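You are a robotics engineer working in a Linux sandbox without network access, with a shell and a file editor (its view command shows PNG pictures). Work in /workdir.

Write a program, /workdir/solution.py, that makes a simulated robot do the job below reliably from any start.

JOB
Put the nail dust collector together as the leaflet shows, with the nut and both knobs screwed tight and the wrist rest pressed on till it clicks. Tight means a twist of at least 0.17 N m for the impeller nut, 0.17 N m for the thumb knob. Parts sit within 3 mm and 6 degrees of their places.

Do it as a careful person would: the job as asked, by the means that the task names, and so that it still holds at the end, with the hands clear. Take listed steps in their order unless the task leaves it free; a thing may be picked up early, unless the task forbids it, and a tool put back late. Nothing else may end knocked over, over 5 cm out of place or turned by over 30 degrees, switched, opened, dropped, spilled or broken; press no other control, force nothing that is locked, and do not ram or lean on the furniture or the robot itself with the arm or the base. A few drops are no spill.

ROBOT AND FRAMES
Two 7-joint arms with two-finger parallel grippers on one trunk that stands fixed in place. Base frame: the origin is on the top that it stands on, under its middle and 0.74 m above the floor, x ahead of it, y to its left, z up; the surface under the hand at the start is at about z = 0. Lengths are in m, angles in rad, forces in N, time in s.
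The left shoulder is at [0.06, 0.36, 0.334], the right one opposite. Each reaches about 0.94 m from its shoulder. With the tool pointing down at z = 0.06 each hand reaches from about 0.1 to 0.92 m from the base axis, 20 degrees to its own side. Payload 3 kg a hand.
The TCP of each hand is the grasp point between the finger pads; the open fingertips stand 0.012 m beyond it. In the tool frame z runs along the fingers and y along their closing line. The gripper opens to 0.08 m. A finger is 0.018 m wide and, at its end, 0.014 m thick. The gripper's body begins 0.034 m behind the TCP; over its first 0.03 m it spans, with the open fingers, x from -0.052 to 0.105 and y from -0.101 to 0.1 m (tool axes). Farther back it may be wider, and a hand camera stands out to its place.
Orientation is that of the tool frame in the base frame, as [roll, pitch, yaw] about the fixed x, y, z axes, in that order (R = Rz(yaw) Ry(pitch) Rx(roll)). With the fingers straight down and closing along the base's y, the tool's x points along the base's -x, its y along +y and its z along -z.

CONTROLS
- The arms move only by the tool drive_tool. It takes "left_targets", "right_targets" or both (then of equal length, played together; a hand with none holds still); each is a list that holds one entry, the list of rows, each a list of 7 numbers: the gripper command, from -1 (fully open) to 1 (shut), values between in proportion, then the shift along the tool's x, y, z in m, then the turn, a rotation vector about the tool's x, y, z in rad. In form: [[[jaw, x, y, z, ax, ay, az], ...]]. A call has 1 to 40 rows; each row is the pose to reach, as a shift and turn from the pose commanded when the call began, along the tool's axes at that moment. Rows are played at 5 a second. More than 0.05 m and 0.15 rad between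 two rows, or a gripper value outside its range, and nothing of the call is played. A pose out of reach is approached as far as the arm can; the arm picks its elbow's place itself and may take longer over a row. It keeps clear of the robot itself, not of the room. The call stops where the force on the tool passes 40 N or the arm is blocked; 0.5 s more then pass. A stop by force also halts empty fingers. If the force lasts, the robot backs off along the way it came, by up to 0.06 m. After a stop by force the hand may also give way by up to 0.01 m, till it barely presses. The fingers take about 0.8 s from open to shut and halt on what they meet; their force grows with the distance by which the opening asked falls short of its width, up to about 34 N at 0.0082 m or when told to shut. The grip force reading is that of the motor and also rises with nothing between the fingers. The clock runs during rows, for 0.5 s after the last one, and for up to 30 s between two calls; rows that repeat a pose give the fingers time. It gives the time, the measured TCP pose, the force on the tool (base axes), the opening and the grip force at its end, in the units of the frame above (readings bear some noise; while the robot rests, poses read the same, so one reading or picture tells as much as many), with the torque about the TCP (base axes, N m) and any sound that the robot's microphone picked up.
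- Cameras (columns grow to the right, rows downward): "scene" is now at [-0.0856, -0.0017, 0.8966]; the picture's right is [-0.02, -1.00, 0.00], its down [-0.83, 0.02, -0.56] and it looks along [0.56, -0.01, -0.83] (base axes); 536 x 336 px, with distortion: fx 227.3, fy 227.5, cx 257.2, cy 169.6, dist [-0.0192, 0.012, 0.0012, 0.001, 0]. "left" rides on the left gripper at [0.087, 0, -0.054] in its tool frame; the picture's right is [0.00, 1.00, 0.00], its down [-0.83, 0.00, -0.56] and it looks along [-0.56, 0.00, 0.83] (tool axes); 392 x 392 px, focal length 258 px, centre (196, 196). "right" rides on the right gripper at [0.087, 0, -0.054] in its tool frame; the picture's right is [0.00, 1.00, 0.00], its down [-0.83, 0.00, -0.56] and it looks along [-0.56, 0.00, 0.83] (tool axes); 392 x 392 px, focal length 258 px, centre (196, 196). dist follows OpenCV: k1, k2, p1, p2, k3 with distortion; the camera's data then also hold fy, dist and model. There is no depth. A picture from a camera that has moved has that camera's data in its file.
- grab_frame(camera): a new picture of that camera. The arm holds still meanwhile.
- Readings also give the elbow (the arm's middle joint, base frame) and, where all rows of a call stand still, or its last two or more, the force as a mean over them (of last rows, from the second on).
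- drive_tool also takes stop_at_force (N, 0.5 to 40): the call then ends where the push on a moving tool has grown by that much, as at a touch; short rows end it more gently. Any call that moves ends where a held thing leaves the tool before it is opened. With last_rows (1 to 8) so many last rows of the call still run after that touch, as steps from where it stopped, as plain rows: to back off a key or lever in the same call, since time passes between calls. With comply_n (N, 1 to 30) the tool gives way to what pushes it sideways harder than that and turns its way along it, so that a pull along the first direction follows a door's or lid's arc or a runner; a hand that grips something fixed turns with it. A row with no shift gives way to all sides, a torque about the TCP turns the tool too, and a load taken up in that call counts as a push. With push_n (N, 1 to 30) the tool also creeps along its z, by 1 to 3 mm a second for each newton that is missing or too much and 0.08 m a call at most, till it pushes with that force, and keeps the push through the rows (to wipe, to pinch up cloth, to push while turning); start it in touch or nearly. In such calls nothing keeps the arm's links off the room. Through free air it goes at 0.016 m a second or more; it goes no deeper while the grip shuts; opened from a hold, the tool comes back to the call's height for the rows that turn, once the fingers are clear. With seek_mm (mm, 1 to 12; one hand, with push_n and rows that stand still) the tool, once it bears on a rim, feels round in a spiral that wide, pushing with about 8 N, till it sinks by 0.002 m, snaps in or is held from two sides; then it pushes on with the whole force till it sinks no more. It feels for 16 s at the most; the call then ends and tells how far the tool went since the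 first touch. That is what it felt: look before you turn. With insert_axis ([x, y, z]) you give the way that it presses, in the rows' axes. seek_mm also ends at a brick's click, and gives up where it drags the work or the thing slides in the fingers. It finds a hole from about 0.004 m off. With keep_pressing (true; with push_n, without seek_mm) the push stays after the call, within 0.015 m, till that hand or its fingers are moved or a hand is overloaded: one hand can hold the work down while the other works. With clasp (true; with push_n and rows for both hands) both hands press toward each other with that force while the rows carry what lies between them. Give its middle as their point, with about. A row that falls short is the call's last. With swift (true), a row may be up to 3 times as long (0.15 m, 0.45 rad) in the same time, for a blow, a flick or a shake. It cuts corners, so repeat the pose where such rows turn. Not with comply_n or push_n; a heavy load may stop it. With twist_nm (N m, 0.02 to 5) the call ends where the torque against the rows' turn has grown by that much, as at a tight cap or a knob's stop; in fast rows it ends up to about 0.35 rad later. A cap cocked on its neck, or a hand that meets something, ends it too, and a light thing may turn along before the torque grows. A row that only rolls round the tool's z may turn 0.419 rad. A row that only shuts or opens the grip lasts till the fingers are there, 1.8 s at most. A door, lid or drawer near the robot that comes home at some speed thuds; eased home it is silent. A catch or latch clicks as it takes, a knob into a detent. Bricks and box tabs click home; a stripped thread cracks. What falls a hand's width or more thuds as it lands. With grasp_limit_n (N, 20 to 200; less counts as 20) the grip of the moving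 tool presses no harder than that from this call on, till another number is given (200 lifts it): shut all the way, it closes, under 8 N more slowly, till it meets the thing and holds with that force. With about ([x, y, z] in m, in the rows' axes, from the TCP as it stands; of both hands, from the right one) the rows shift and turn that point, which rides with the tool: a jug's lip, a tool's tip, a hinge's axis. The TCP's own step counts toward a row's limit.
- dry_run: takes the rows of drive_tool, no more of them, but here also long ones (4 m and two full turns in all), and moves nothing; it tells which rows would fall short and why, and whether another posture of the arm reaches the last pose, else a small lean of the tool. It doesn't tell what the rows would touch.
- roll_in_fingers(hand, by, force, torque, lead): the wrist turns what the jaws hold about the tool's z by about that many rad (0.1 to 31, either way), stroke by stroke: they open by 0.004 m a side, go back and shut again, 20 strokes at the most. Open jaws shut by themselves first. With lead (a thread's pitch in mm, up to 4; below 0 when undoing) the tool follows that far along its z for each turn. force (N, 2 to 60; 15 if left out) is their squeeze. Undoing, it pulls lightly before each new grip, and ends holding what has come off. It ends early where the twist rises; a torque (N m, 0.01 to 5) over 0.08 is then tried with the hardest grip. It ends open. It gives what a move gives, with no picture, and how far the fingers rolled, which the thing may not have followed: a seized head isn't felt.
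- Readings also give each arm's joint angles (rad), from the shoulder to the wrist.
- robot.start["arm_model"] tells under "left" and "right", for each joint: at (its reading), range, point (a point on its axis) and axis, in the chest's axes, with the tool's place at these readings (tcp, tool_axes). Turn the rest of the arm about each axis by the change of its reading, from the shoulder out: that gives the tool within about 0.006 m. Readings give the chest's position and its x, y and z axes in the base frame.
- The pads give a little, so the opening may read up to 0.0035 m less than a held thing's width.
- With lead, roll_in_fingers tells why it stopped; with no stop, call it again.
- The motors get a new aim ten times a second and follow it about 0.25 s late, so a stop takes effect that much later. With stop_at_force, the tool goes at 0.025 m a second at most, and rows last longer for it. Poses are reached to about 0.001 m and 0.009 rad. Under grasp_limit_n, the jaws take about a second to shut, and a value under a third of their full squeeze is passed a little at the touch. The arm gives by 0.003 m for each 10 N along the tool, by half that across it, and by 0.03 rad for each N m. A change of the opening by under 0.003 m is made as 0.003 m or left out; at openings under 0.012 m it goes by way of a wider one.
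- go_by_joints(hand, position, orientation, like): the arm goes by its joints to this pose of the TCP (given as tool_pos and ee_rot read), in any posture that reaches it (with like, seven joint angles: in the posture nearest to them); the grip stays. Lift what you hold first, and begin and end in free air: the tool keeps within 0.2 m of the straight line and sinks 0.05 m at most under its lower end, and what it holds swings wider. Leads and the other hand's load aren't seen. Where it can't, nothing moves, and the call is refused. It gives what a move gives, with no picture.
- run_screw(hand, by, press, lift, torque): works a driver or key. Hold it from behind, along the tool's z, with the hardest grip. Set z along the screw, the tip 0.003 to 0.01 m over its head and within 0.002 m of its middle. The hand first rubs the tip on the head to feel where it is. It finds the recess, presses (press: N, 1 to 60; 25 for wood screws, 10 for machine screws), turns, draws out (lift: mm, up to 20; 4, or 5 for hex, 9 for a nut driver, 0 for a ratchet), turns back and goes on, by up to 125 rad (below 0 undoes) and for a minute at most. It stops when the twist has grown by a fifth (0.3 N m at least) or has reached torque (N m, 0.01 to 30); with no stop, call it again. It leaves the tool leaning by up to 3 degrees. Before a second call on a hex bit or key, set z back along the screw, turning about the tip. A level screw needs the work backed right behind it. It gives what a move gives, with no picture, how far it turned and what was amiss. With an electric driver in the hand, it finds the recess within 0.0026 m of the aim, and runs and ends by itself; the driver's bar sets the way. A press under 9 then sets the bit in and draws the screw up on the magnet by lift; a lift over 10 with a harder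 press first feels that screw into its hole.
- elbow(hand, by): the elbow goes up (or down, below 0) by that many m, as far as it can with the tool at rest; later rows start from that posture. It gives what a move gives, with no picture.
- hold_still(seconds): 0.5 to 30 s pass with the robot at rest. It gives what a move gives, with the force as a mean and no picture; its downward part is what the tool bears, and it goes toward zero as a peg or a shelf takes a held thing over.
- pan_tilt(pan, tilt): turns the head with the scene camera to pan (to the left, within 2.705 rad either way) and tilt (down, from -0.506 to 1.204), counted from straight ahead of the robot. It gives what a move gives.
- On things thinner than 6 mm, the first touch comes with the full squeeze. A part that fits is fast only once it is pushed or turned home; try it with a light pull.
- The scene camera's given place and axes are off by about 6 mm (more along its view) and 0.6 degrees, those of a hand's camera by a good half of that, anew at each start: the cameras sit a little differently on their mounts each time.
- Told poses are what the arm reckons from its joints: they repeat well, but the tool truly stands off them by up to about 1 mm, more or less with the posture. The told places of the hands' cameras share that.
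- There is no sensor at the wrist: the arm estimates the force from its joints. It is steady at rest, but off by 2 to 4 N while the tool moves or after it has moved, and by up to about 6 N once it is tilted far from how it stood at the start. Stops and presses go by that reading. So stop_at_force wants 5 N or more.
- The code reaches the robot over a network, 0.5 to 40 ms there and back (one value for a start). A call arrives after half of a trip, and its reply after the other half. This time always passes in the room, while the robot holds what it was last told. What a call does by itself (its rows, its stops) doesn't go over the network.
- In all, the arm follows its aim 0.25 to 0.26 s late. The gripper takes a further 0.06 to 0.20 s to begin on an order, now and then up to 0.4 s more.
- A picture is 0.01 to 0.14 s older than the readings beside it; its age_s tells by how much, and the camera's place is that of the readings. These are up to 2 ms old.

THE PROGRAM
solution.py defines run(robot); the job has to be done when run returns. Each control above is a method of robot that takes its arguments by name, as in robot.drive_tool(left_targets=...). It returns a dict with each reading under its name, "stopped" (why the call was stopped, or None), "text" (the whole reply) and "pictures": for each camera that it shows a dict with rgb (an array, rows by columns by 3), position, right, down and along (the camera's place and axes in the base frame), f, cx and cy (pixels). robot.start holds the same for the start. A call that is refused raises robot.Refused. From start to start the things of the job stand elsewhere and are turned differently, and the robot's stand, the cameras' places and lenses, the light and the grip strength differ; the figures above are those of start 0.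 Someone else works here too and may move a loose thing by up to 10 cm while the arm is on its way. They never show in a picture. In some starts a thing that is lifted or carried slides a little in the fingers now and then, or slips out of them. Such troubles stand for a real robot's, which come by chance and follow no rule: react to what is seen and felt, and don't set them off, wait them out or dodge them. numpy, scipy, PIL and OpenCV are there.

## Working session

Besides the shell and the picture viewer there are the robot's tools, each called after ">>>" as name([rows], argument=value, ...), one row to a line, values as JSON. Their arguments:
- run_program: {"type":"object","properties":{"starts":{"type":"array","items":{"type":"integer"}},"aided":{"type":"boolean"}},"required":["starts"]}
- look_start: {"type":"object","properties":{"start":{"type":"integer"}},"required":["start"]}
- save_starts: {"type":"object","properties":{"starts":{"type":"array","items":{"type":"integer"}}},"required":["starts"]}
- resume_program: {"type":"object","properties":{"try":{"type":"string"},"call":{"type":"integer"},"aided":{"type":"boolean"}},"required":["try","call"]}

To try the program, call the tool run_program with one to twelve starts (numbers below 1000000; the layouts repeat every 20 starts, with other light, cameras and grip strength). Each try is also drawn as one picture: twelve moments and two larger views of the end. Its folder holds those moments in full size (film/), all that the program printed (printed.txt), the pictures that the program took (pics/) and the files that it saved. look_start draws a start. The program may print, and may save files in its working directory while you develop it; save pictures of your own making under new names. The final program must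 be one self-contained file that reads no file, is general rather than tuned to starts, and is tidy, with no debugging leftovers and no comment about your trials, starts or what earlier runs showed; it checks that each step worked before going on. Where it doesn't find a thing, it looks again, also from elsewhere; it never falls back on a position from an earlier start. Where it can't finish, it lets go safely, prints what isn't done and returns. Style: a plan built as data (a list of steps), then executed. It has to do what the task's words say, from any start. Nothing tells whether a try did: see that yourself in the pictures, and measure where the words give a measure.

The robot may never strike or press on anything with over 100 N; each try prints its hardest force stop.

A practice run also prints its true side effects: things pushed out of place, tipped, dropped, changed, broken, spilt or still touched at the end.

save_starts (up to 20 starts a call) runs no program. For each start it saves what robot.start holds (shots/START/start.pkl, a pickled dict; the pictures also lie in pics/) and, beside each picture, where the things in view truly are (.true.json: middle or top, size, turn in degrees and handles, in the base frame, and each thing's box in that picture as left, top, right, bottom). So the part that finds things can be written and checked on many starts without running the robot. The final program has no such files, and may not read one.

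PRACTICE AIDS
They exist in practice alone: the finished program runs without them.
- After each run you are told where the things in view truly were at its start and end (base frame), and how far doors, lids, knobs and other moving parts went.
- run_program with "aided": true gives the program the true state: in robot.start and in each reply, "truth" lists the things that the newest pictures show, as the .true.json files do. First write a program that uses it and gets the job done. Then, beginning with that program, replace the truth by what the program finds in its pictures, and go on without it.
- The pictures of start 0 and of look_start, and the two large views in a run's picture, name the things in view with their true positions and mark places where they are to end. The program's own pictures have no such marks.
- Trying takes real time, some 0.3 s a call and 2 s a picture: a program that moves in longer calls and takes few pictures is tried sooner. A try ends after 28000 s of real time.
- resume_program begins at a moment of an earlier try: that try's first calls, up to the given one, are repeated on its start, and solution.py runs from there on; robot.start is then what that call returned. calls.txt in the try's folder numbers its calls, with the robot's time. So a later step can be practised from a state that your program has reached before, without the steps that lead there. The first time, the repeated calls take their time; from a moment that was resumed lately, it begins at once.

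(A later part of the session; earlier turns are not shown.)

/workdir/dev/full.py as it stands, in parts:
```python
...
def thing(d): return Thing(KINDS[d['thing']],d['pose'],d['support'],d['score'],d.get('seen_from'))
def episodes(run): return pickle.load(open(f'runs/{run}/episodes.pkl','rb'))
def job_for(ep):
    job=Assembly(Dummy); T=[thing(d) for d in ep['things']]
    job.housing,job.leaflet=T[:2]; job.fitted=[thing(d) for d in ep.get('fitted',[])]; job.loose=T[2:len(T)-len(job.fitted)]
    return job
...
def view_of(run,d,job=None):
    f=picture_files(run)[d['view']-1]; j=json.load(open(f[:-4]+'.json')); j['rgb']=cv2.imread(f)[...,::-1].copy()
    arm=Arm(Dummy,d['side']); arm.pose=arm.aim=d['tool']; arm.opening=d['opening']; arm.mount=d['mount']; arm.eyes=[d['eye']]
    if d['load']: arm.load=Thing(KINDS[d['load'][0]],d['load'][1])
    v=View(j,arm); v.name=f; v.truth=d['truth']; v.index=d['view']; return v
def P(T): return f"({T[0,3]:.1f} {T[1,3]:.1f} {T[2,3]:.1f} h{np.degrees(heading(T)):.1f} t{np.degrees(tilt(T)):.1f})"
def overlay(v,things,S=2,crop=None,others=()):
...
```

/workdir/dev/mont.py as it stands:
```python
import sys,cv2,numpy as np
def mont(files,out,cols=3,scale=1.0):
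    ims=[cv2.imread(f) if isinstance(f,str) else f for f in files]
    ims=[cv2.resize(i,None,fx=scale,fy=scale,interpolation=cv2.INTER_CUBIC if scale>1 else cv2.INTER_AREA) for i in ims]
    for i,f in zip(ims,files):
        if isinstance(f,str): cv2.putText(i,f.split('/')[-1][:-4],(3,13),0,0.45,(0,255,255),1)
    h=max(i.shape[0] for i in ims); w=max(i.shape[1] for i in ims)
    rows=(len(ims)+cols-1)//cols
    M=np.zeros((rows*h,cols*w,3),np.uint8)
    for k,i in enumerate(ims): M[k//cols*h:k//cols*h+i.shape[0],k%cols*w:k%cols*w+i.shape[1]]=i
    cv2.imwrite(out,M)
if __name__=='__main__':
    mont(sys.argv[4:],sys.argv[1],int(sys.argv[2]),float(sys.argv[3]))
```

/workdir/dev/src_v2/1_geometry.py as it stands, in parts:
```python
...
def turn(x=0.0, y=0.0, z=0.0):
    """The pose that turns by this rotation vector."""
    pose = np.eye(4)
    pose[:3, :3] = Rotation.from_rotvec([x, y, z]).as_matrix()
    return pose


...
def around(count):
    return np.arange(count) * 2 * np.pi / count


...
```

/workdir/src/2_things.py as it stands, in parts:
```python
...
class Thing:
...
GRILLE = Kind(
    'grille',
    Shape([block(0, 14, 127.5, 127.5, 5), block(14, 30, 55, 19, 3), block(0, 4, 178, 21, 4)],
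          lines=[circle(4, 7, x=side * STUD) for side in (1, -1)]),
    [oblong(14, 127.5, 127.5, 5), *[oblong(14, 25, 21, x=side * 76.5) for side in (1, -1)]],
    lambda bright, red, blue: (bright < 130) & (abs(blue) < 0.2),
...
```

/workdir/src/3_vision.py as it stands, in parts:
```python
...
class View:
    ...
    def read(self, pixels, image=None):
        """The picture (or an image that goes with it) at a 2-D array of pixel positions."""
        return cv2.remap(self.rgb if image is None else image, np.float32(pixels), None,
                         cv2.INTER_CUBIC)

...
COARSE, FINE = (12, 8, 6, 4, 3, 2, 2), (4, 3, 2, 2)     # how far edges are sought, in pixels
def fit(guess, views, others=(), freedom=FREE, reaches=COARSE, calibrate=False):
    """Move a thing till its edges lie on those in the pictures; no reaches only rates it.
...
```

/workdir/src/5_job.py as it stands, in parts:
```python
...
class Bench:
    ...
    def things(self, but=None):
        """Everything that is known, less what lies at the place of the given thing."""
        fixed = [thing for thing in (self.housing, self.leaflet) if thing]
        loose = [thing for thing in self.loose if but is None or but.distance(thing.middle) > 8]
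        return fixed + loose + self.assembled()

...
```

```bash
cd /workdir && for s in 5 7 8 9; do echo "=== $s"; python3 dev/lg.py 020_start$s 0 9999 steps | grep -v carry_out | sed 's/ sc[0-9.-]*$//; s/ grip [0-9.]*$//' | cut -c1-130 | head -48; done
```

```text
=== 5
60 116 -> identify impeller(445.7 -335.0 5.9 h0.0 t0.0) sup0.78
74 131 -> check_load 26 +0.0 (-0.1 0.0 22.7 h0.0 t0.2) sup0.70 trueoff [-0.1 -0.8 -1. ]
81 142 -> insert impeller after 11 calls, off [ 0.1  -0.11  0.56]
89 154 -> look_at_seat impeller(455.9 -77.9 16.3 h87.2 t0.0) sup0.77
117 209 -> identify nut(429.5 -237.2 4.0 h99.6 t29.4) sup0.66
117 209 move_clear right nut(429.5 -237.2 4.0 h99.6 t29.4) sup0.66
141 246 -> identify nut(450.8 -336.4 6.0 h-0.2 t0.0) sup0.57
155 263 -> check_load 43 +0.0 (0.2 0.0 15.4 h0.0 t0.1) sup0.00 trueoff [-0.2 -0.2 -0.3]
162 270 -> insert nut after 11 calls, off [0.51 0.54 0.29]
180 471 -> look_at_seat nut(453.8 -77.4 35.7 h86.8 t0.0) sup0.63
204 524 -> identify filter(470.2 269.2 6.1 h89.8 t0.0) sup0.83
218 542 -> check_load 57 +0.0 (0.3 0.0 28.7 h0.0 t0.0) sup0.66 trueoff [ 0.2 -0.2  0.1]
225 550 -> insert filter after 11 calls, off [ 0.02 -0.19 -0.14]
234 563 -> look_at_seat filter(453.9 -77.3 53.8 h85.8 t0.0) sup0.78
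256 607 -> identify grille(643.1 357.1 0.9 h9.5 t0.0) sup0.53
270 623 -> check_load 71 -2.0 (-1.9 0.0 31.2 h0.0 t1.4) sup0.59 trueoff [ 1.3 -0.3 -2.1]
277 632 -> insert grille after 10 calls, off [-0.23  0.57  1.79]
285 645 -> look_at_seat grille(454.3 -76.3 59.5 h85.9 t0.0) sup0.75
309 686 -> identify knob(619.5 -204.8 -0.3 h-179.8 t0.0) sup0.75
323 705 -> check_load 85 -0.5 (-0.4 0.0 26.6 h0.0 t0.2) sup0.70 trueoff [-0.  -0.8 -1. ]
330 712 -> insert knob after 11 calls, off [ 0.66  0.26 -0.12]
347 905 -> look_at_seat knob(457.1 0.1 63.4 h87.1 t0.0) sup0.59
371 948 -> identify knob(510.3 -185.1 27.2 h146.3 t179.6) sup0.74
371 948 move_clear right knob(510.3 -185.1 27.2 h146.3 t179.6) sup0.74
371 948 SETBACK there is no room to grip the knob
395 990 -> identify knob(510.4 -185.3 27.1 h-131.9 t179.4) sup0.75
395 990 move_clear right knob(510.4 -185.3 27.1 h-131.9 t179.4) sup0.75
395 990 SETBACK there is no room to grip the knob
419 1032 -> identify knob(510.5 -185.2 27.1 h-112.8 t179.4) sup0.70
419 1032 move_clear right knob(510.5 -185.2 27.1 h-112.8 t179.4) sup0.70
419 1032 SETBACK there is no room to grip the knob
444 1078 -> identify knob(510.5 -185.2 27.2 h-54.5 t179.6) sup0.73
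444 1078 move_clear right knob(510.5 -185.2 27.2 h-54.5 t179.6) sup0.73
444 1078 SETBACK there is no room to grip the knob
469 1122 -> identify knob(510.3 -185.0 27.3 h-156.9 t179.6) sup0.69
469 1122 move_clear right knob(510.3 -185.0 27.3 h-156.9 t179.6) sup0.69
469 1122 SETBACK there is no room to grip the knob
496 1170 -> identify knob(510.5 -185.2 27.0 h179.8 t179.2) sup0.71
496 1170 move_clear right knob(510.5 -185.2 27.0 h179.8 t179.2) sup0.71
496 1170 SETBACK there is no room to grip the knob
521 1215 -> identify knob(510.5 -185.2 27.3 h167.2 t179.7) sup0.73
521 1215 move_clear right knob(510.5 -185.2 27.3 h167.2 t179.7) sup0.73
521 1215 SETBACK there is no room to grip the knob
546 1260 -> identify knob(510.4 -185.2 27.1 h168.5 t179.3) sup0.73
546 1260 move_clear right knob(510.4 -185.2 27.1 h168.5 t179.3) sup0.73
546 1260 SETBACK there is no room to grip the knob
549 1267 END cpu 154.382707208
=== 7
60 117 -> identify impeller(461.0 -480.6 5.7 h-0.0 t0.0) sup0.83
74 133 -> check_load 26 -0.5 (0.6 0.0 22.2 h0.0 t0.3) sup0.76 trueoff [ 1.1 -0.2 -0. ]
81 144 -> insert impeller after 11 calls, off [-0.1  -0.53  0.11]
89 154 -> look_at_seat impeller(496.3 -108.8 16.1 h85.9 t0.0) sup0.84
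115 208 -> identify knob(609.8 -252.5 -0.5 h-179.0 t0.0) sup0.73
121 218 -> identify knob(383.5 -370.0 5.2 h-92.8 t0.0) sup0.72
135 244 -> identify None
149 267 -> identify nut(377.2 -306.7 6.0 h92.7 t37.4) sup0.64
160 282 stand_up right
160 282 SETBACK there is no room to stand the nut up
192 342 -> identify nut(377.6 -306.8 6.0 h92.3 t37.3) sup0.64
203 358 stand_up right
203 358 SETBACK there is no room to stand the nut up
237 419 -> identify nut(378.0 -306.1 5.7 h-88.8 t35.5) sup0.68
247 434 stand_up right
247 434 SETBACK there is no room to stand the nut up
279 494 -> identify nut(377.8 -305.9 5.1 h-1.6 t33.9) sup0.66
289 509 stand_up right
289 509 SETBACK there is no room to stand the nut up
322 571 -> identify nut(377.2 -302.0 3.4 h91.4 t25.7) sup0.66
334 589 stand_up right
348 613 -> identify nut(589.3 -115.4 59.9 h-94.6 t0.0) sup0.56
360 628 -> check_load 99 -0.5 (-0.5 0.0 14.9 h0.0 t0.3) sup0.55 trueoff [ 0.5  0.7 -0.9]
367 633 -> check_load 100 +0.0 (-0.5 0.0 14.9 h0.0 t0.3) sup0.61 trueoff [ 0.7  0.2 -0.3]
373 640 -> insert nut after 15 calls, off [ 1.6   0.48 -0.07]
390 837 -> look_at_seat nut(494.4 -109.4 35.7 h86.3 t0.0) sup0.68
415 887 -> identify filter(427.9 305.8 5.8 h-136.1 t0.0) sup0.86
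429 904 -> check_load 114 +0.0 (0.4 0.0 30.1 h0.0 t0.2) sup0.72 trueoff [ 0.5  0.2 -0.4]
436 912 -> insert filter after 11 calls, off [-0.89  0.79  0.27]
445 926 -> look_at_seat filter(494.3 -110.8 53.5 h86.6 t0.0) sup0.84
467 968 -> identify grille(562.2 213.2 5.4 h73.7 t0.0) sup0.75
482 987 -> check_load 128 -0.0 (-0.8 0.0 29.5 h0.0 t0.1) sup0.79 trueoff [ 0.5  0.  -0.5]
489 995 -> insert grille after 12 calls, off [-0.38  0.48  0.26]
497 1007 -> look_at_seat grille(494.0 -109.7 59.3 h87.1 t0.0) sup0.79
522 1051 -> identify knob(610.1 -252.7 -0.6 h-90.9 t0.0) sup0.73
538 1072 -> check_load 142 +0.0 (-0.1 0.0 26.9 h0.0 t0.1) sup0.71 trueoff [ 1.2  0.4 -0.7]
545 1078 -> check_load 143 +0.0 (-0.1 0.0 26.9 h0.0 t0.1) sup0.70 trueoff [ 1.1  0.2 -0.7]
551 1084 -> insert knob after 17 calls, off [ 0.25 -0.02  0.23]
568 1284 -> look_at_seat knob(497.9 -31.8 63.4 h86.5 t0.0) sup0.66
592 1328 -> identify knob(383.4 -370.0 5.5 h-92.3 t0.0) sup0.72
605 1345 -> check_load 157 +0.0 (-0.0 0.0 26.3 h0.0 t0.2) sup0.54 trueoff [ 0.9  1.  -0.2]
612 1352 -> insert knob after 10 calls, off [-0.38  0.38  0.25]
630 1550 -> look_at_seat knob(485.1 -185.4 63.6 h85.0 t0.0) sup0.66
659 1599 -> identify wrist rest(595.6 -374.6 5.6 h165.9 t4.4) sup0.75
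675 1618 -> check_load 171 +0.5 (0.6 0.0 24.8 h0.0 t0.0) sup0.61 trueoff [ 0.4  0.3 -0.3]
682 1625 -> insert wrist rest after 13 calls, off [-0.13  0.16  0.09]
699 1651 -> look_at_seat wrist rest(585.0 -115.7 60.2 h85.1 t0.0) sup0.82
701 1656 END cpu 154.254333461
=== 8
62 118 -> identify impeller(345.6 -368.7 5.7 h0.0 t0.0) sup0.86
78 137 -> check_load 26 +0.0 (0.0 0.0 22.2 h0.0 t0.3) sup0.87 trueoff [-1.1 -0.8 -0.3]
85 148 -> insert impeller after 13 calls, off [-0.47 -0.14  0.23]
94 161 -> look_at_seat impeller(405.9 -76.1 15.6 h102.2 t0.0) sup0.85
122 217 -> identify knob(455.3 -340.7 5.5 h-0.0 t0.0) sup0.69
128 226 -> identify knob(534.4 -180.6 26.5 h-2.7 t179.8) sup0.76
144 254 -> identify None
150 263 -> identify None
164 286 SETBACK there is no room for a close look at the housing
190 349 -> identify nut(389.0 -223.0 5.3 h-0.0 t0.0) sup0.66
201 362 stand_up right
216 390 -> identify nut(495.9 -55.4 58.7 h101.6 t0.0) sup0.60
229 406 -> check_load 69 -0.5 (-0.3 0.0 14.8 h0.0 t0.1) sup0.58 trueoff [ 0.  -0.4 -1. ]
236 413 -> insert nut after 10 calls, off [0.24 0.35 0.52]
254 615 -> look_at_seat nut(404.3 -77.1 35.3 h102.1 t0.0) sup0.71
281 670 -> identify filter(371.8 355.8 5.9 h123.5 t0.0) sup0.88
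296 690 -> check_load 83 +0.0 (0.1 0.0 30.3 h0.0 t0.1) sup0.70 trueoff [-0.  -0.2 -0.5]
303 698 -> insert filter after 12 calls, off [-0.65 -0.45  0.2 ]
312 711 -> look_at_seat filter(405.0 -76.2 53.9 h101.8 t0.0) sup0.84
337 760 -> identify grille(521.3 245.8 5.5 h85.0 t0.0) sup0.81
351 778 -> check_load 97 -1.0 (0.6 0.0 28.5 h0.0 t0.0) sup0.70 trueoff [0.3 0.2 0.6]
358 787 -> insert grille after 11 calls, off [-0.73 -0.15 -0.42]
366 798 -> look_at_seat grille(405.1 -76.8 59.7 h102.1 t0.0) sup0.77
394 848 -> identify knob(534.3 -180.6 26.8 h-55.7 t179.7) sup0.77
404 861 hand_over right
409 867 -> check_load 111 +0.0 (0.5 0.0 1.4 h0.0 t164.9) sup0.69 trueoff [0.4 1.2 0.3]
422 890 stand_up left
438 923 -> identify knob(494.9 -57.9 59.9 h-79.6 t0.0) sup0.74
450 938 -> check_load 116 +0.0 (-0.1 0.0 25.4 h0.0 t0.0) sup0.73 trueoff [-0.9 -0.5 -0.3]
457 945 -> insert knob after 9 calls, off [ 0.03 -0.27 -0.04]
474 1135 -> look_at_seat knob(387.2 -1.7 63.4 h102.5 t0.0) sup0.66
498 1183 -> identify knob(455.6 -340.5 5.8 h91.1 t0.0) sup0.70
511 1199 -> check_load 130 +0.0 (0.2 0.0 26.1 h0.0 t0.1) sup0.59 trueoff [-0.8 -1.   0.1]
518 1206 -> insert knob after 10 calls, off [0.67 0.61 0.1 ]
535 1406 -> look_at_seat knob(419.6 -153.9 63.5 h102.2 t0.0) sup0.66
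559 1452 -> identify wrist rest(501.7 -350.0 5.7 h82.1 t0.0) sup0.90
573 1470 -> check_load 144 +0.0 (0.1 0.0 24.4 h0.0 t0.0) sup0.85 trueoff [ 0.3 -0.4  0. ]
580 1477 -> insert wrist rest after 11 calls, off [-0.3   0.53  0.18]
595 1501 -> look_at_seat wrist rest(495.2 -58.8 59.7 h102.3 t0.0) sup0.84
596 1505 END cpu 131.163825796
=== 9
59 113 -> identify impeller(401.5 -301.0 5.7 h0.0 t0.0) sup0.85
73 129 -> check_load 26 -0.5 (-0.0 0.0 21.9 h0.0 t0.1) sup0.76 trueoff [-0.1 -0.1  0.4]
80 141 -> insert impeller after 11 calls, off [-0.24 -0.14 -0.28]
88 153 -> look_at_seat impeller(481.9 -15.7 16.0 h97.6 t0.0) sup0.84
115 209 -> identify nut(539.7 -338.9 5.9 h90.1 t0.0) sup0.64
125 222 SETBACK the fingers did not close on the nut as they should
150 269 -> identify nut(513.5 -247.7 5.5 h-89.8 t0.0) sup0.63
164 287 -> check_load 50 +0.0 (0.2 0.0 15.9 h0.0 t0.1) sup0.52 trueoff [ 0.1  0.  -0.9]
171 295 -> insert nut after 11 calls, off [0.47 0.54 0.51]
188 502 -> look_at_seat nut(480.6 -16.8 35.6 h97.8 t0.0) sup0.63
212 554 -> identify filter(381.9 389.9 5.7 h36.4 t0.0) sup0.84
227 573 -> check_load 64 +7.5 (-0.0 0.0 36.2 h0.0 t0.2) sup0.74 trueoff [-0.   0.3 -0.3]
234 580 -> insert filter after 12 calls, off [-0.37 -0.41  0.87]
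242 592 -> look_at_seat filter(480.4 -16.4 53.5 h98.6 t0.0) sup0.85
266 641 -> identify grille(547.2 311.9 5.4 h94.7 t0.0) sup0.76
280 659 -> check_load 78 +4.0 (0.1 0.0 32.8 h0.0 t0.4) sup0.70 trueoff [ 0.1 -0.3 -0.1]
287 668 -> insert grille after 11 calls, off [-0.74  0.25  0.37]
295 680 -> look_at_seat grille(480.0 -16.5 59.3 h98.6 t0.0) sup0.79
322 728 -> identify knob(390.4 -151.6 -0.5 h-0.0 t0.0) sup0.73
337 747 -> check_load 92 +1.0 (0.1 0.0 28.1 h0.0 t0.1) sup0.72 trueoff [ 0.2  0.2 -1.1]
344 753 -> check_load 93 +0.0 (0.1 0.0 28.1 h0.0 t0.1) sup0.72 trueoff [-0.1  0.3 -0.4]
350 757 -> check_load 94 +0.0 (0.1 0.0 28.1 h0.0 t0.1) sup0.73 trueoff [-0.9 -0.3 -0.8]
356 762 -> check_load 95 +0.0 (0.1 0.0 28.1 h0.0 t0.1) sup0.70 trueoff [-0.7 -0.1 -0.6]
362 767 -> check_load 96 +0.0 (0.1 0.0 28.1 h0.0 t0.1) sup0.73 trueoff [-0.9  0.8 -1. ]
368 771 -> check_load 97 +0.0 (0.1 0.0 28.1 h0.0 t0.1) sup0.71 trueoff [-0.5  0.5 -1.2]
374 776 -> check_load 98 +0.0 (0.1 0.0 28.1 h0.0 t0.1) sup0.72 trueoff [-0.7 -0.2 -0.5]
380 782 -> insert knob after 47 calls, off [1.1  0.83 0.35]
397 979 -> look_at_seat knob(469.0 59.4 63.5 h98.2 t0.0) sup0.66
422 1023 -> identify knob(477.2 -149.8 -0.6 h-0.0 t0.0) sup0.71
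433 1037 stand_up right
447 1059 -> identify knob(573.0 -3.1 59.7 h101.5 t0.0) sup0.70
459 1075 -> check_load 116 +0.0 (0.0 0.0 26.6 h0.0 t0.1) sup0.55 trueoff [-0.6  0.1 -0.9]
466 1082 -> insert knob after 9 calls, off [-0.15  0.28  0.32]
483 1279 -> look_at_seat knob(490.0 -93.9 63.4 h97.7 t0.0) sup0.62
508 1324 -> identify wrist rest(591.0 -234.8 5.7 h76.2 t0.0) sup0.87
522 1341 -> check_load 130 +4.0 (-0.0 0.0 28.6 h0.0 t0.1) sup0.78 trueoff [-0.5  0.7  0.5]
528 1347 SETBACK the wrist rest missed its seat
555 1394 -> look_at_seat None
580 1439 -> identify wrist rest(591.4 -234.3 5.6 h76.2 t0.0) sup0.85
591 1453 SETBACK the wrist rest slipped out of the fingers
612 1489 -> look_at_seat None
638 1535 -> identify wrist rest(590.7 -235.3 5.9 h77.3 t0.0) sup0.87
652 1552 -> check_load 163 +4.0 (0.3 0.0 28.3 h0.0 t0.0) sup0.75 trueoff [-0.4 -0.1 -0.6]
659 1560 -> insert wrist rest after 11 calls, off [-0.08  0.68  2.41]
674 1584 -> look_at_seat wrist rest(572.5 -4.7 60.0 h97.8 t0.0) sup0.82
675 1588 END cpu 137.972362281
```

```bash
cd /workdir && python3 dev/lg.py 020_start9 520 530 full | cut -c1-200; python3 dev/lg.py 020_start9 652 660 full | cut -c1-200; for s in 7 8; do grep -a -e "-> survey" runs/020_start$s/log.txt | sed -n 3,5p | cut -c1-600; done; python3 dev/lg.py 020_start7 149 160 brief | cut -c1-200;  python3 dev/lg.py 020_start8 150 165 brief | cut -c1-200; grep -a "best.*grille" runs/020_start5/log.txt | head -1 | cut -c1-220;  grep -a "best.*wrist" runs/020_start7/log.txt | head -1 | cut -c1-220
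```

```text
520 1340 r n7  (572.0 -4.2 124.5 h97.8 t0.2) f[0.6 -2.5 -1.9] m[0.28 0.2 0.14] w32.6 e24
521 1341 r n2  (572.8 -4.4 112.6 h97.8 t0.2) f[-0.7 -2.0 -3.4] m[0.15 0.12 0.23] w32.6 e25
522 1341 -> check_load 130 +4.0 (-0.0 0.0 28.6 h0.0 t0.1) sup0.78 trueoff [-0.5  0.7  0.5]
522 1341 fit [130] housing(479.7 -17.6 0.0 h97.7 t0.0) sup0.58 sc9.01 truth [([0.501, -0.015, 0.038], 98.0, 0)]
523 1342 r n2 F (573.1 -4.7 108.6 h97.8 t0.2) f[1.1 -0.1 -4.0] m[-0.11 0.29 0.27] w32.6 e26
524 1343 r n2 F (573.0 -4.7 104.6 h97.8 t0.2) f[-0.4 -0.5 -1.6] m[-0.09 0.11 0.24] w32.6 e25
525 1344 r n1 F (573.0 -4.8 101.1 h97.8 t0.2) f[-0.6 -0.5 -1.6] m[-0.03 0.07 0.2] w32.6 e26
526 1344 r n1 F (572.8 -4.9 98.7 h97.2 t0.4) f[0.0 -0.9 -1.0] m[-0.06 0.21 0.2] w32.6 e27
527 1345 r n1 F (572.9 -4.8 97.6 h97.8 t0.3) f[-0.1 -1.1 -1.6] m[0.0 0.2 0.16] w32.6 e26
528 1347 r n8 F (572.6 -4.5 89.5 h97.9 t0.2) f[-2.4 -2.6 3.6] m[-0.31 0.21 0.16] w32.6 e27
528 1347 SETBACK the wrist rest missed its seat
528 1347 let_go
529 1348 r n3  (572.5 -4.9 126.2 h97.8 t0.1) f[0.5 -1.3 -2.5] m[-0.1 0.05 0.0] w32.6 e25
529 1348 put_down right
530 1350 r n7  (591.1 -235.1 124.2 h76.4 t0.2) f[-0.9 -1.7 -3.2] m[0.03 0.29 0.01] w32.6 e8
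652 1552 -> check_load 163 +4.0 (0.3 0.0 28.3 h0.0 t0.0) sup0.75 trueoff [-0.4 -0.1 -0.6]
652 1552 fit [163] housing(479.8 -17.3 0.0 h97.6 t0.0) sup0.49 sc6.87 truth [([0.501, -0.015, 0.038], 98.0, 0)]
653 1553 r n2 F (572.7 -4.2 108.1 h97.7 t0.2) f[-0.3 -2.9 -3.2] m[0.27 0.1 0.15] w33.1 e22
654 1554 r n2 F (573.0 -4.6 104.0 h97.7 t0.2) f[-1.5 -2.7 -1.6] m[0.3 0.04 0.19] w33.1 e22
655 1555 r n1 F (572.9 -4.3 101.0 h97.7 t0.3) f[1.0 -0.2 -1.5] m[0.15 0.25 0.16] w33.1 e22
656 1556 r n1 F (572.9 -4.5 99.0 h97.7 t0.4) f[0.0 -1.0 -1.9] m[0.24 0.14 0.11] w33.1 e22
657 1556 r n1 F (572.8 -4.3 97.7 h97.7 t0.2) f[0.3 0.7 -1.8] m[0.0 0.15 0.15] w33.1 e23
658 1559 r n9 F (572.2 -4.5 88.9 h97.7 t0.0) f[-0.6 -1.9 -1.5] m[0.24 0.25 0.03] w33.1 e23 stopped in row 9 (right): TOUCH
659 1560 r n2  (573.4 -4.5 89.1 h97.7 t0.0) f[0.1 -3.0 -1.9] m[0.38 0.17 -0.02] w41.0 e23
659 1560 -> insert wrist rest after 11 calls, off [-0.08  0.68  2.41] grip 44.6
660 1561 r n3  (572.8 -4.9 128.7 h97.7 t0.0) f[0.2 -0.7 -2.3] m[0.16 0.26 -0.1] w41.0 e21
[ 101  173.8]  -> survey filter[426. 304.  18.] 0.83; grille[560. 213.  18.] 0.51; wrist rest[ 595. -375.   14.] 0.91; S[ 610. -254.   18.] 0.91; S[ 380. -369.   18.] 0.80; S[584. 289.  18.] 0.53; filter[399. 218.  18.] 0.27; S[ 376. -302.   18.] 0.52; S[541. 144.  18.] 0.48; S[641. 280.  18.] 0.46; S[ 497. -106.   65.] 0.90; S[ 502. -128.   65.] 0.89; S[ 530. -137.   65.] 0.57; S[ 476. -134.   65.] 0.50; S[ 520. -110.   65.] 0.49; S[ 449. -148.   65.] 0.40
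[ 179  311.9]  -> survey filter[427. 307.  18.] 0.81; grille[561. 218.  18.] 0.50; wrist rest[ 595. -374.   14.] 0.89; S[ 611. -253.   18.] 0.88; S[ 381. -369.   18.] 0.81; S[ 378. -301.   18.] 0.57; filter[401. 220.  18.] 0.27; grille[473. 261.  18.] 0.26; S[582. 289.  18.] 0.51; S[542. 135.  18.] 0.48; S[594. 108.  18.] 0.48; S[ 501. -127.   65.] 0.92; S[ 497. -105.   65.] 0.91; S[ 528. -123.   65.] 0.58; S[ 479. -150.   65.] 0.46; S[ 479. -121.   65.] 0.46; S[441. -26.  65.] 0.40
[ 222  387.9]  -> survey filter[426. 306.  18.] 0.81; grille[561. 212.  18.] 0.48; wrist rest[ 595. -376.   14.] 0.90; S[ 610. -253.   18.] 0.90; S[ 380. -368.   18.] 0.81; S[583. 290.  18.] 0.55; filter[400. 219.  18.] 0.29; S[ 376. -294.   18.] 0.53; S[541. 143.  18.] 0.52; S[640. 279.  18.] 0.46; S[ 497. -105.   65.] 0.91; S[ 502. -127.   65.] 0.90; S[ 527. -124.   65.] 0.54; S[ 476. -134.   65.] 0.50; S[ 470. -104.   65.] 0.40; S[ 592. -192.   65.] 0.39
[ 108  182.7]  -> survey filter[371. 357.  18.] 0.85; grille[523. 244.  18.] 0.64; wrist rest[ 503. -351.   14.] 0.90; S[ 535. -184.   18.] 0.84; S[ 453. -341.   18.] 0.74; S[515. 165.  18.] 0.60; S[528. 323.  18.] 0.54; S[ 391. -223.   18.] 0.52; S[585. 325.  18.] 0.43; S[414. -75.  65.] 0.93; S[418. -98.  65.] 0.93; S[448. -98.  65.] 0.53; S[398. -56.  65.] 0.46; S[ 406. -125.   65.] 0.46; S[390. -81.  65.] 0.42
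[ 164  286.3]  -> survey filter[372. 355.  18.] 0.80; grille[521. 244.  18.] 0.69; wrist rest[ 501. -352.   14.] 0.91; S[ 536. -180.   18.] 0.78; S[ 452. -347.   18.] 0.73; S[525. 329.  18.] 0.61; wrist rest[ 492. -447.   14.] 0.29; S[ 390. -222.   18.] 0.61; S[518. 168.  18.] 0.51; S[582. 329.  18.] 0.44; S[ 381. -132.   65.] 0.45; S[ 429. -114.   65.] 0.43; S[489.  -9.  65.] 0.42; S[495.  18.  65.] 0.41; S[ 527. -132.   65.] 0.38; S[ 372. -168.   65.] 0.35
[ 175  316.4]  -> survey filter[370. 355.  18.] 0.84; grille[523. 245.  18.] 0.65; wrist rest[ 503. -350.   14.] 0.89; S[ 535. -184.   18.] 0.81; S[ 451. -341.   18.] 0.73; S[529. 323.  18.] 0.55; S[514. 164.  18.] 0.51; S[ 388. -226.   18.] 0.50; S[587. 324.  18.] 0.44; S[415. -76.  65.] 0.90; S[447. -98.  65.] 0.52; S[397. -56.  65.] 0.52; S[ 396. -112.   65.] 0.47; S[421. -47.  65.] 0.46; S[389. -82.  65.] 0.42
149 267 identify nut or knob(375.8 -301.8 3.0 h0.0 t0.0) sup0.00 sc0.52
149 267 best [51, 52, 53] nut(377.2 -306.6 6.0 h92.7 t37.3) sup0.65 sc111.58 | next sup0.48 sc75 t142 0.4s truth [([0.375, -0.302, 0.012], 134.0, 39)]
149 267 best [51, 52, 53] knob(389.8 -300.2 -2.5 h-178.1 t44.1) sup0.44 sc41.15 | next sup0.39 sc27 t157 0.5s truth [([0.382, -0.37, 0.02], -155.0, 0), ([0.609, -0.253, 0.014], 8.0, 0)]
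149 267 best [51, 52, 53] nut(377.2 -306.7 6.0 h92.7 t37.4) sup0.64 sc107.93 | next sup0.49 sc80 t142 0.1s truth [([0.375, -0.302, 0.012], 134.0, 39)]
149 267 -> identify nut(377.2 -306.7 6.0 h92.7 t37.4) sup0.64 sc107.93
149 267 pick right nut(377.2 -306.7 6.0 h92.7 t37.4) sup0.64 sc107.93
160 282 -> pick load (6.5 0.0 15.1 h0.0 t30.1)
160 282 stand_up right
160 282 SETBACK there is no room to stand the nut up
160 282 let_go
150 263 identify nut or knob(528.0 323.4 3.0 h0.0 t0.0) sup0.00 sc0.54
150 263 best [48, 49, 50] nut(521.9 323.8 3.5 h-0.2 t40.6) sup0.49 sc51.95 | next sup0.48 sc43 t32 0.6s truth [([0.39, -0.223, 0.014], 166.0, 0)]
150 263 best [48, 49, 50] knob(524.6 331.6 4.0 h-89.1 t30.2) sup0.40 sc23.48 | next sup0.40 sc22 t20 0.6s truth [([0.535, -0.18, 0.014], -137.0, 180), ([0.456, -0.341, 0.02], 111.0, 0)]
150 263 best [48, 49, 50] nut(521.8 323.9 3.7 h-0.3 t40.8) sup0.48 sc48.58 | next sup0.39 sc27 t139 0.1s truth [([0.39, -0.223, 0.014], 166.0, 0)]
150 263 -> identify None
164 286 elbow r n0 {'by': 0.04813710307460553} (469.7 -469.7 331.3 h0.0 t0.1) f[-0.2 -0.8 0.0] m[0.15 0.04 0.08] w79.8 e95
164 286 best [51, 52, 53, 54] housing(406.1 -76.4 0.0 h102.0 t0.0) sup0.74 sc447.99 | next [] 0.1s truth [([0.428, -0.071, 0.038], 102.0, 0)]
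164 286 sight right
164 286 SETBACK there is no room for a close look at the housing
164 286 let_go
164 286 carry_out impeller nut tight
[ 256  607.0]   best [67, 68, 69] grille(643.0 356.7 2.1 h9.1 t1.4) mid[643.4 356.6  17.1] sup0.55 sc261.68 | next sup0.39 sc56 t3 0.1s truth [([0.643, 0.358, 0.02], -170.0, 3)]
[ 659 1599.4]   best [167, 168, 169] wrist rest(595.6 -374.6 5.6 h165.9 t4.4) mid[ 596.4 -374.9   17.1] sup0.75 sc247.77 | next [] 0.0s truth [([0.596, -0.375, 0.017], -14.0, 5)]
```

```bash
cd /workdir && grep -a "best.*leaflet" runs/020_start8/log.txt | cut -c1-200 | head -6; for s in 2 5 6 7 8 9 12 17; do grep -a "identify grille(" runs/020_start$s/log.txt | grep -a -e '->' | cut -c14-120; done; cat > dev/d9.py <<'E'
exec(open('dev/full.py').read())
ims=[]
for s in (5,6):
    run=f'020_start{s}'
    for ep in episodes(run):
        r=ep.get('result')
        if ep['name']=='identify' and r and r['thing']=='grille':
            V=[view_of(run,d) for d in ep['args'][1]]; T=thing(r); O=job_for(ep).things(but=T); G=thing(ep['args'][0])
            print([ (t['centre'],t['yaw'],t['tilt']) for t in V[0].truth if 'grille' in t['name']], P(G.pose))
            f=fit(G,V,O); print(P(f.pose),f.support); f=fit(f,V,O); print(P(f.pose),f.support);f=fit(f,V,O); print(P(f.pose),f.support)
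            for a in around(8):
                g=fit(Thing(GRILLE,T.pose@turn(z=a)@turn(y=.06)@turn(z=-a)),V,O,reaches=COARSE[2:]); print('  ',P(g.pose),round(g.support,2))
            ims.append(np.hstack([overlay(v,[T],S=1,others=O) for v in V]))
cv2.imwrite('/tmp/a.png',np.vstack(ims))
E
python3 dev/d9.py
```

```text
[  10   12.0]   best [1, 2, 3] leaflet(268.3 -26.5 0.0 h88.8 t0.0) mid[171.9 -24.4 132.5] sup0.66 sc60.27 | next sup0.51 sc33 t0 0.1s truth []
[  48   84.0]   best [16, 17, 18] leaflet(268.7 -25.3 0.0 h89.0 t0.0) mid[172.2 -23.6 132.5] sup0.84 sc95.97 | next sup0.58 sc46 t0 0.1s truth []
[ 108  182.7]   best [30, 31, 32] leaflet(268.5 -25.2 0.0 h89.1 t0.0) mid[172.  -23.6 132.5] sup0.80 sc87.99 | next sup0.62 sc53 t0 0.1s truth []
[ 164  286.3]   best [51, 52, 53, 54] leaflet(504.0 122.1 0.0 h95.1 t0.0) mid[407.9 113.6 132.5] sup0.29 sc-15.69 | next sup0.26 sc-21 t0 0.1s truth []
[ 175  316.4]   best [55, 56, 57] leaflet(268.4 -25.3 0.0 h89.0 t0.0) mid[171.9 -23.6 132.5] sup0.84 sc95.53 | next sup0.59 sc48 t0 0.0s truth []
[ 268  637.2]   best [73, 74, 75] leaflet(268.5 -24.8 0.0 h89.0 t0.0) mid[172.  -23.1 132.5] sup0.82 sc92.40 | next sup0.57 sc45 t0 0.0s truth []
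  -> identify grille(596.4 279.4 5.4 h86.1 t0.0) mid[596.4 279.4  20.4] sup0.68 sc488.05
  -> identify grille(643.1 357.1 0.9 h9.5 t0.0) mid[643.1 357.1  15.9] sup0.53 sc232.92
  -> identify grille(654.2 253.9 4.6 h30.2 t3.9) mid[654.9 254.7  19.5] sup0.77 sc531.19
  -> identify grille(562.2 213.2 5.4 h73.7 t0.0) mid[562.2 213.2  20.4] sup0.75 sc584.80
  -> identify grille(521.3 245.8 5.5 h85.0 t0.0) mid[521.3 245.8  20.5] sup0.81 sc584.27
  -> identify grille(547.2 311.9 5.4 h94.7 t0.0) mid[547.2 311.9  20.4] sup0.76 sc610.39
  -> identify grille(576.2 311.9 5.6 h91.6 t0.0) mid[576.2 311.9  20.6] sup0.78 sc574.32
  -> identify grille(583.4 332.0 5.2 h99.6 t0.0) mid[583.4 332.   20.2] sup0.69 sc501.79
[([0.643, 0.358, 0.02], -170.0, 3)] (643.1 354.4 3.0 h10.0 t0.0)
(643.0 356.7 2.1 h9.1 t1.4) 0.5454421533716828
(642.8 357.8 2.9 h9.0 t1.9) 0.6373962559303836
(642.8 357.8 2.9 h9.0 t1.9) 0.6369248745908759
   (642.7 357.7 2.6 h9.0 t2.3) 0.64
   (642.8 357.8 2.7 h9.0 t2.0) 0.64
   (642.8 357.3 4.5 h9.1 t3.3) 0.77
   (643.1 357.1 2.6 h9.0 t2.6) 0.63
   (643.1 357.5 1.8 h9.1 t0.9) 0.61
   (643.0 357.5 1.6 h9.1 t0.7) 0.6
   (642.9 357.8 1.7 h9.2 t1.4) 0.61
   (642.6 357.8 1.7 h9.1 t2.3) 0.62
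[([0.654, 0.255, 0.02], -150.0, 3)] (652.4 255.5 3.0 h30.0 t0.0)
(653.7 253.6 4.8 h30.2 t3.5) 0.7637360997134391
(654.2 254.0 4.8 h30.1 t3.8) 0.7740955294296124
(654.2 254.0 4.7 h30.2 t3.8) 0.7743073121370434
   (654.2 254.0 4.7 h30.2 t3.8) 0.78
   (654.2 254.0 4.8 h30.2 t3.8) 0.77
   (654.2 254.0 4.8 h30.1 t3.8) 0.78
   (654.2 254.0 4.8 h30.2 t3.8) 0.77
   (653.6 253.6 4.8 h30.2 t3.4) 0.77
   (654.2 254.0 4.8 h30.2 t3.8) 0.77
   (654.2 254.0 4.7 h30.2 t3.8) 0.77
   (654.2 254.0 4.7 h30.2 t3.8) 0.77
```

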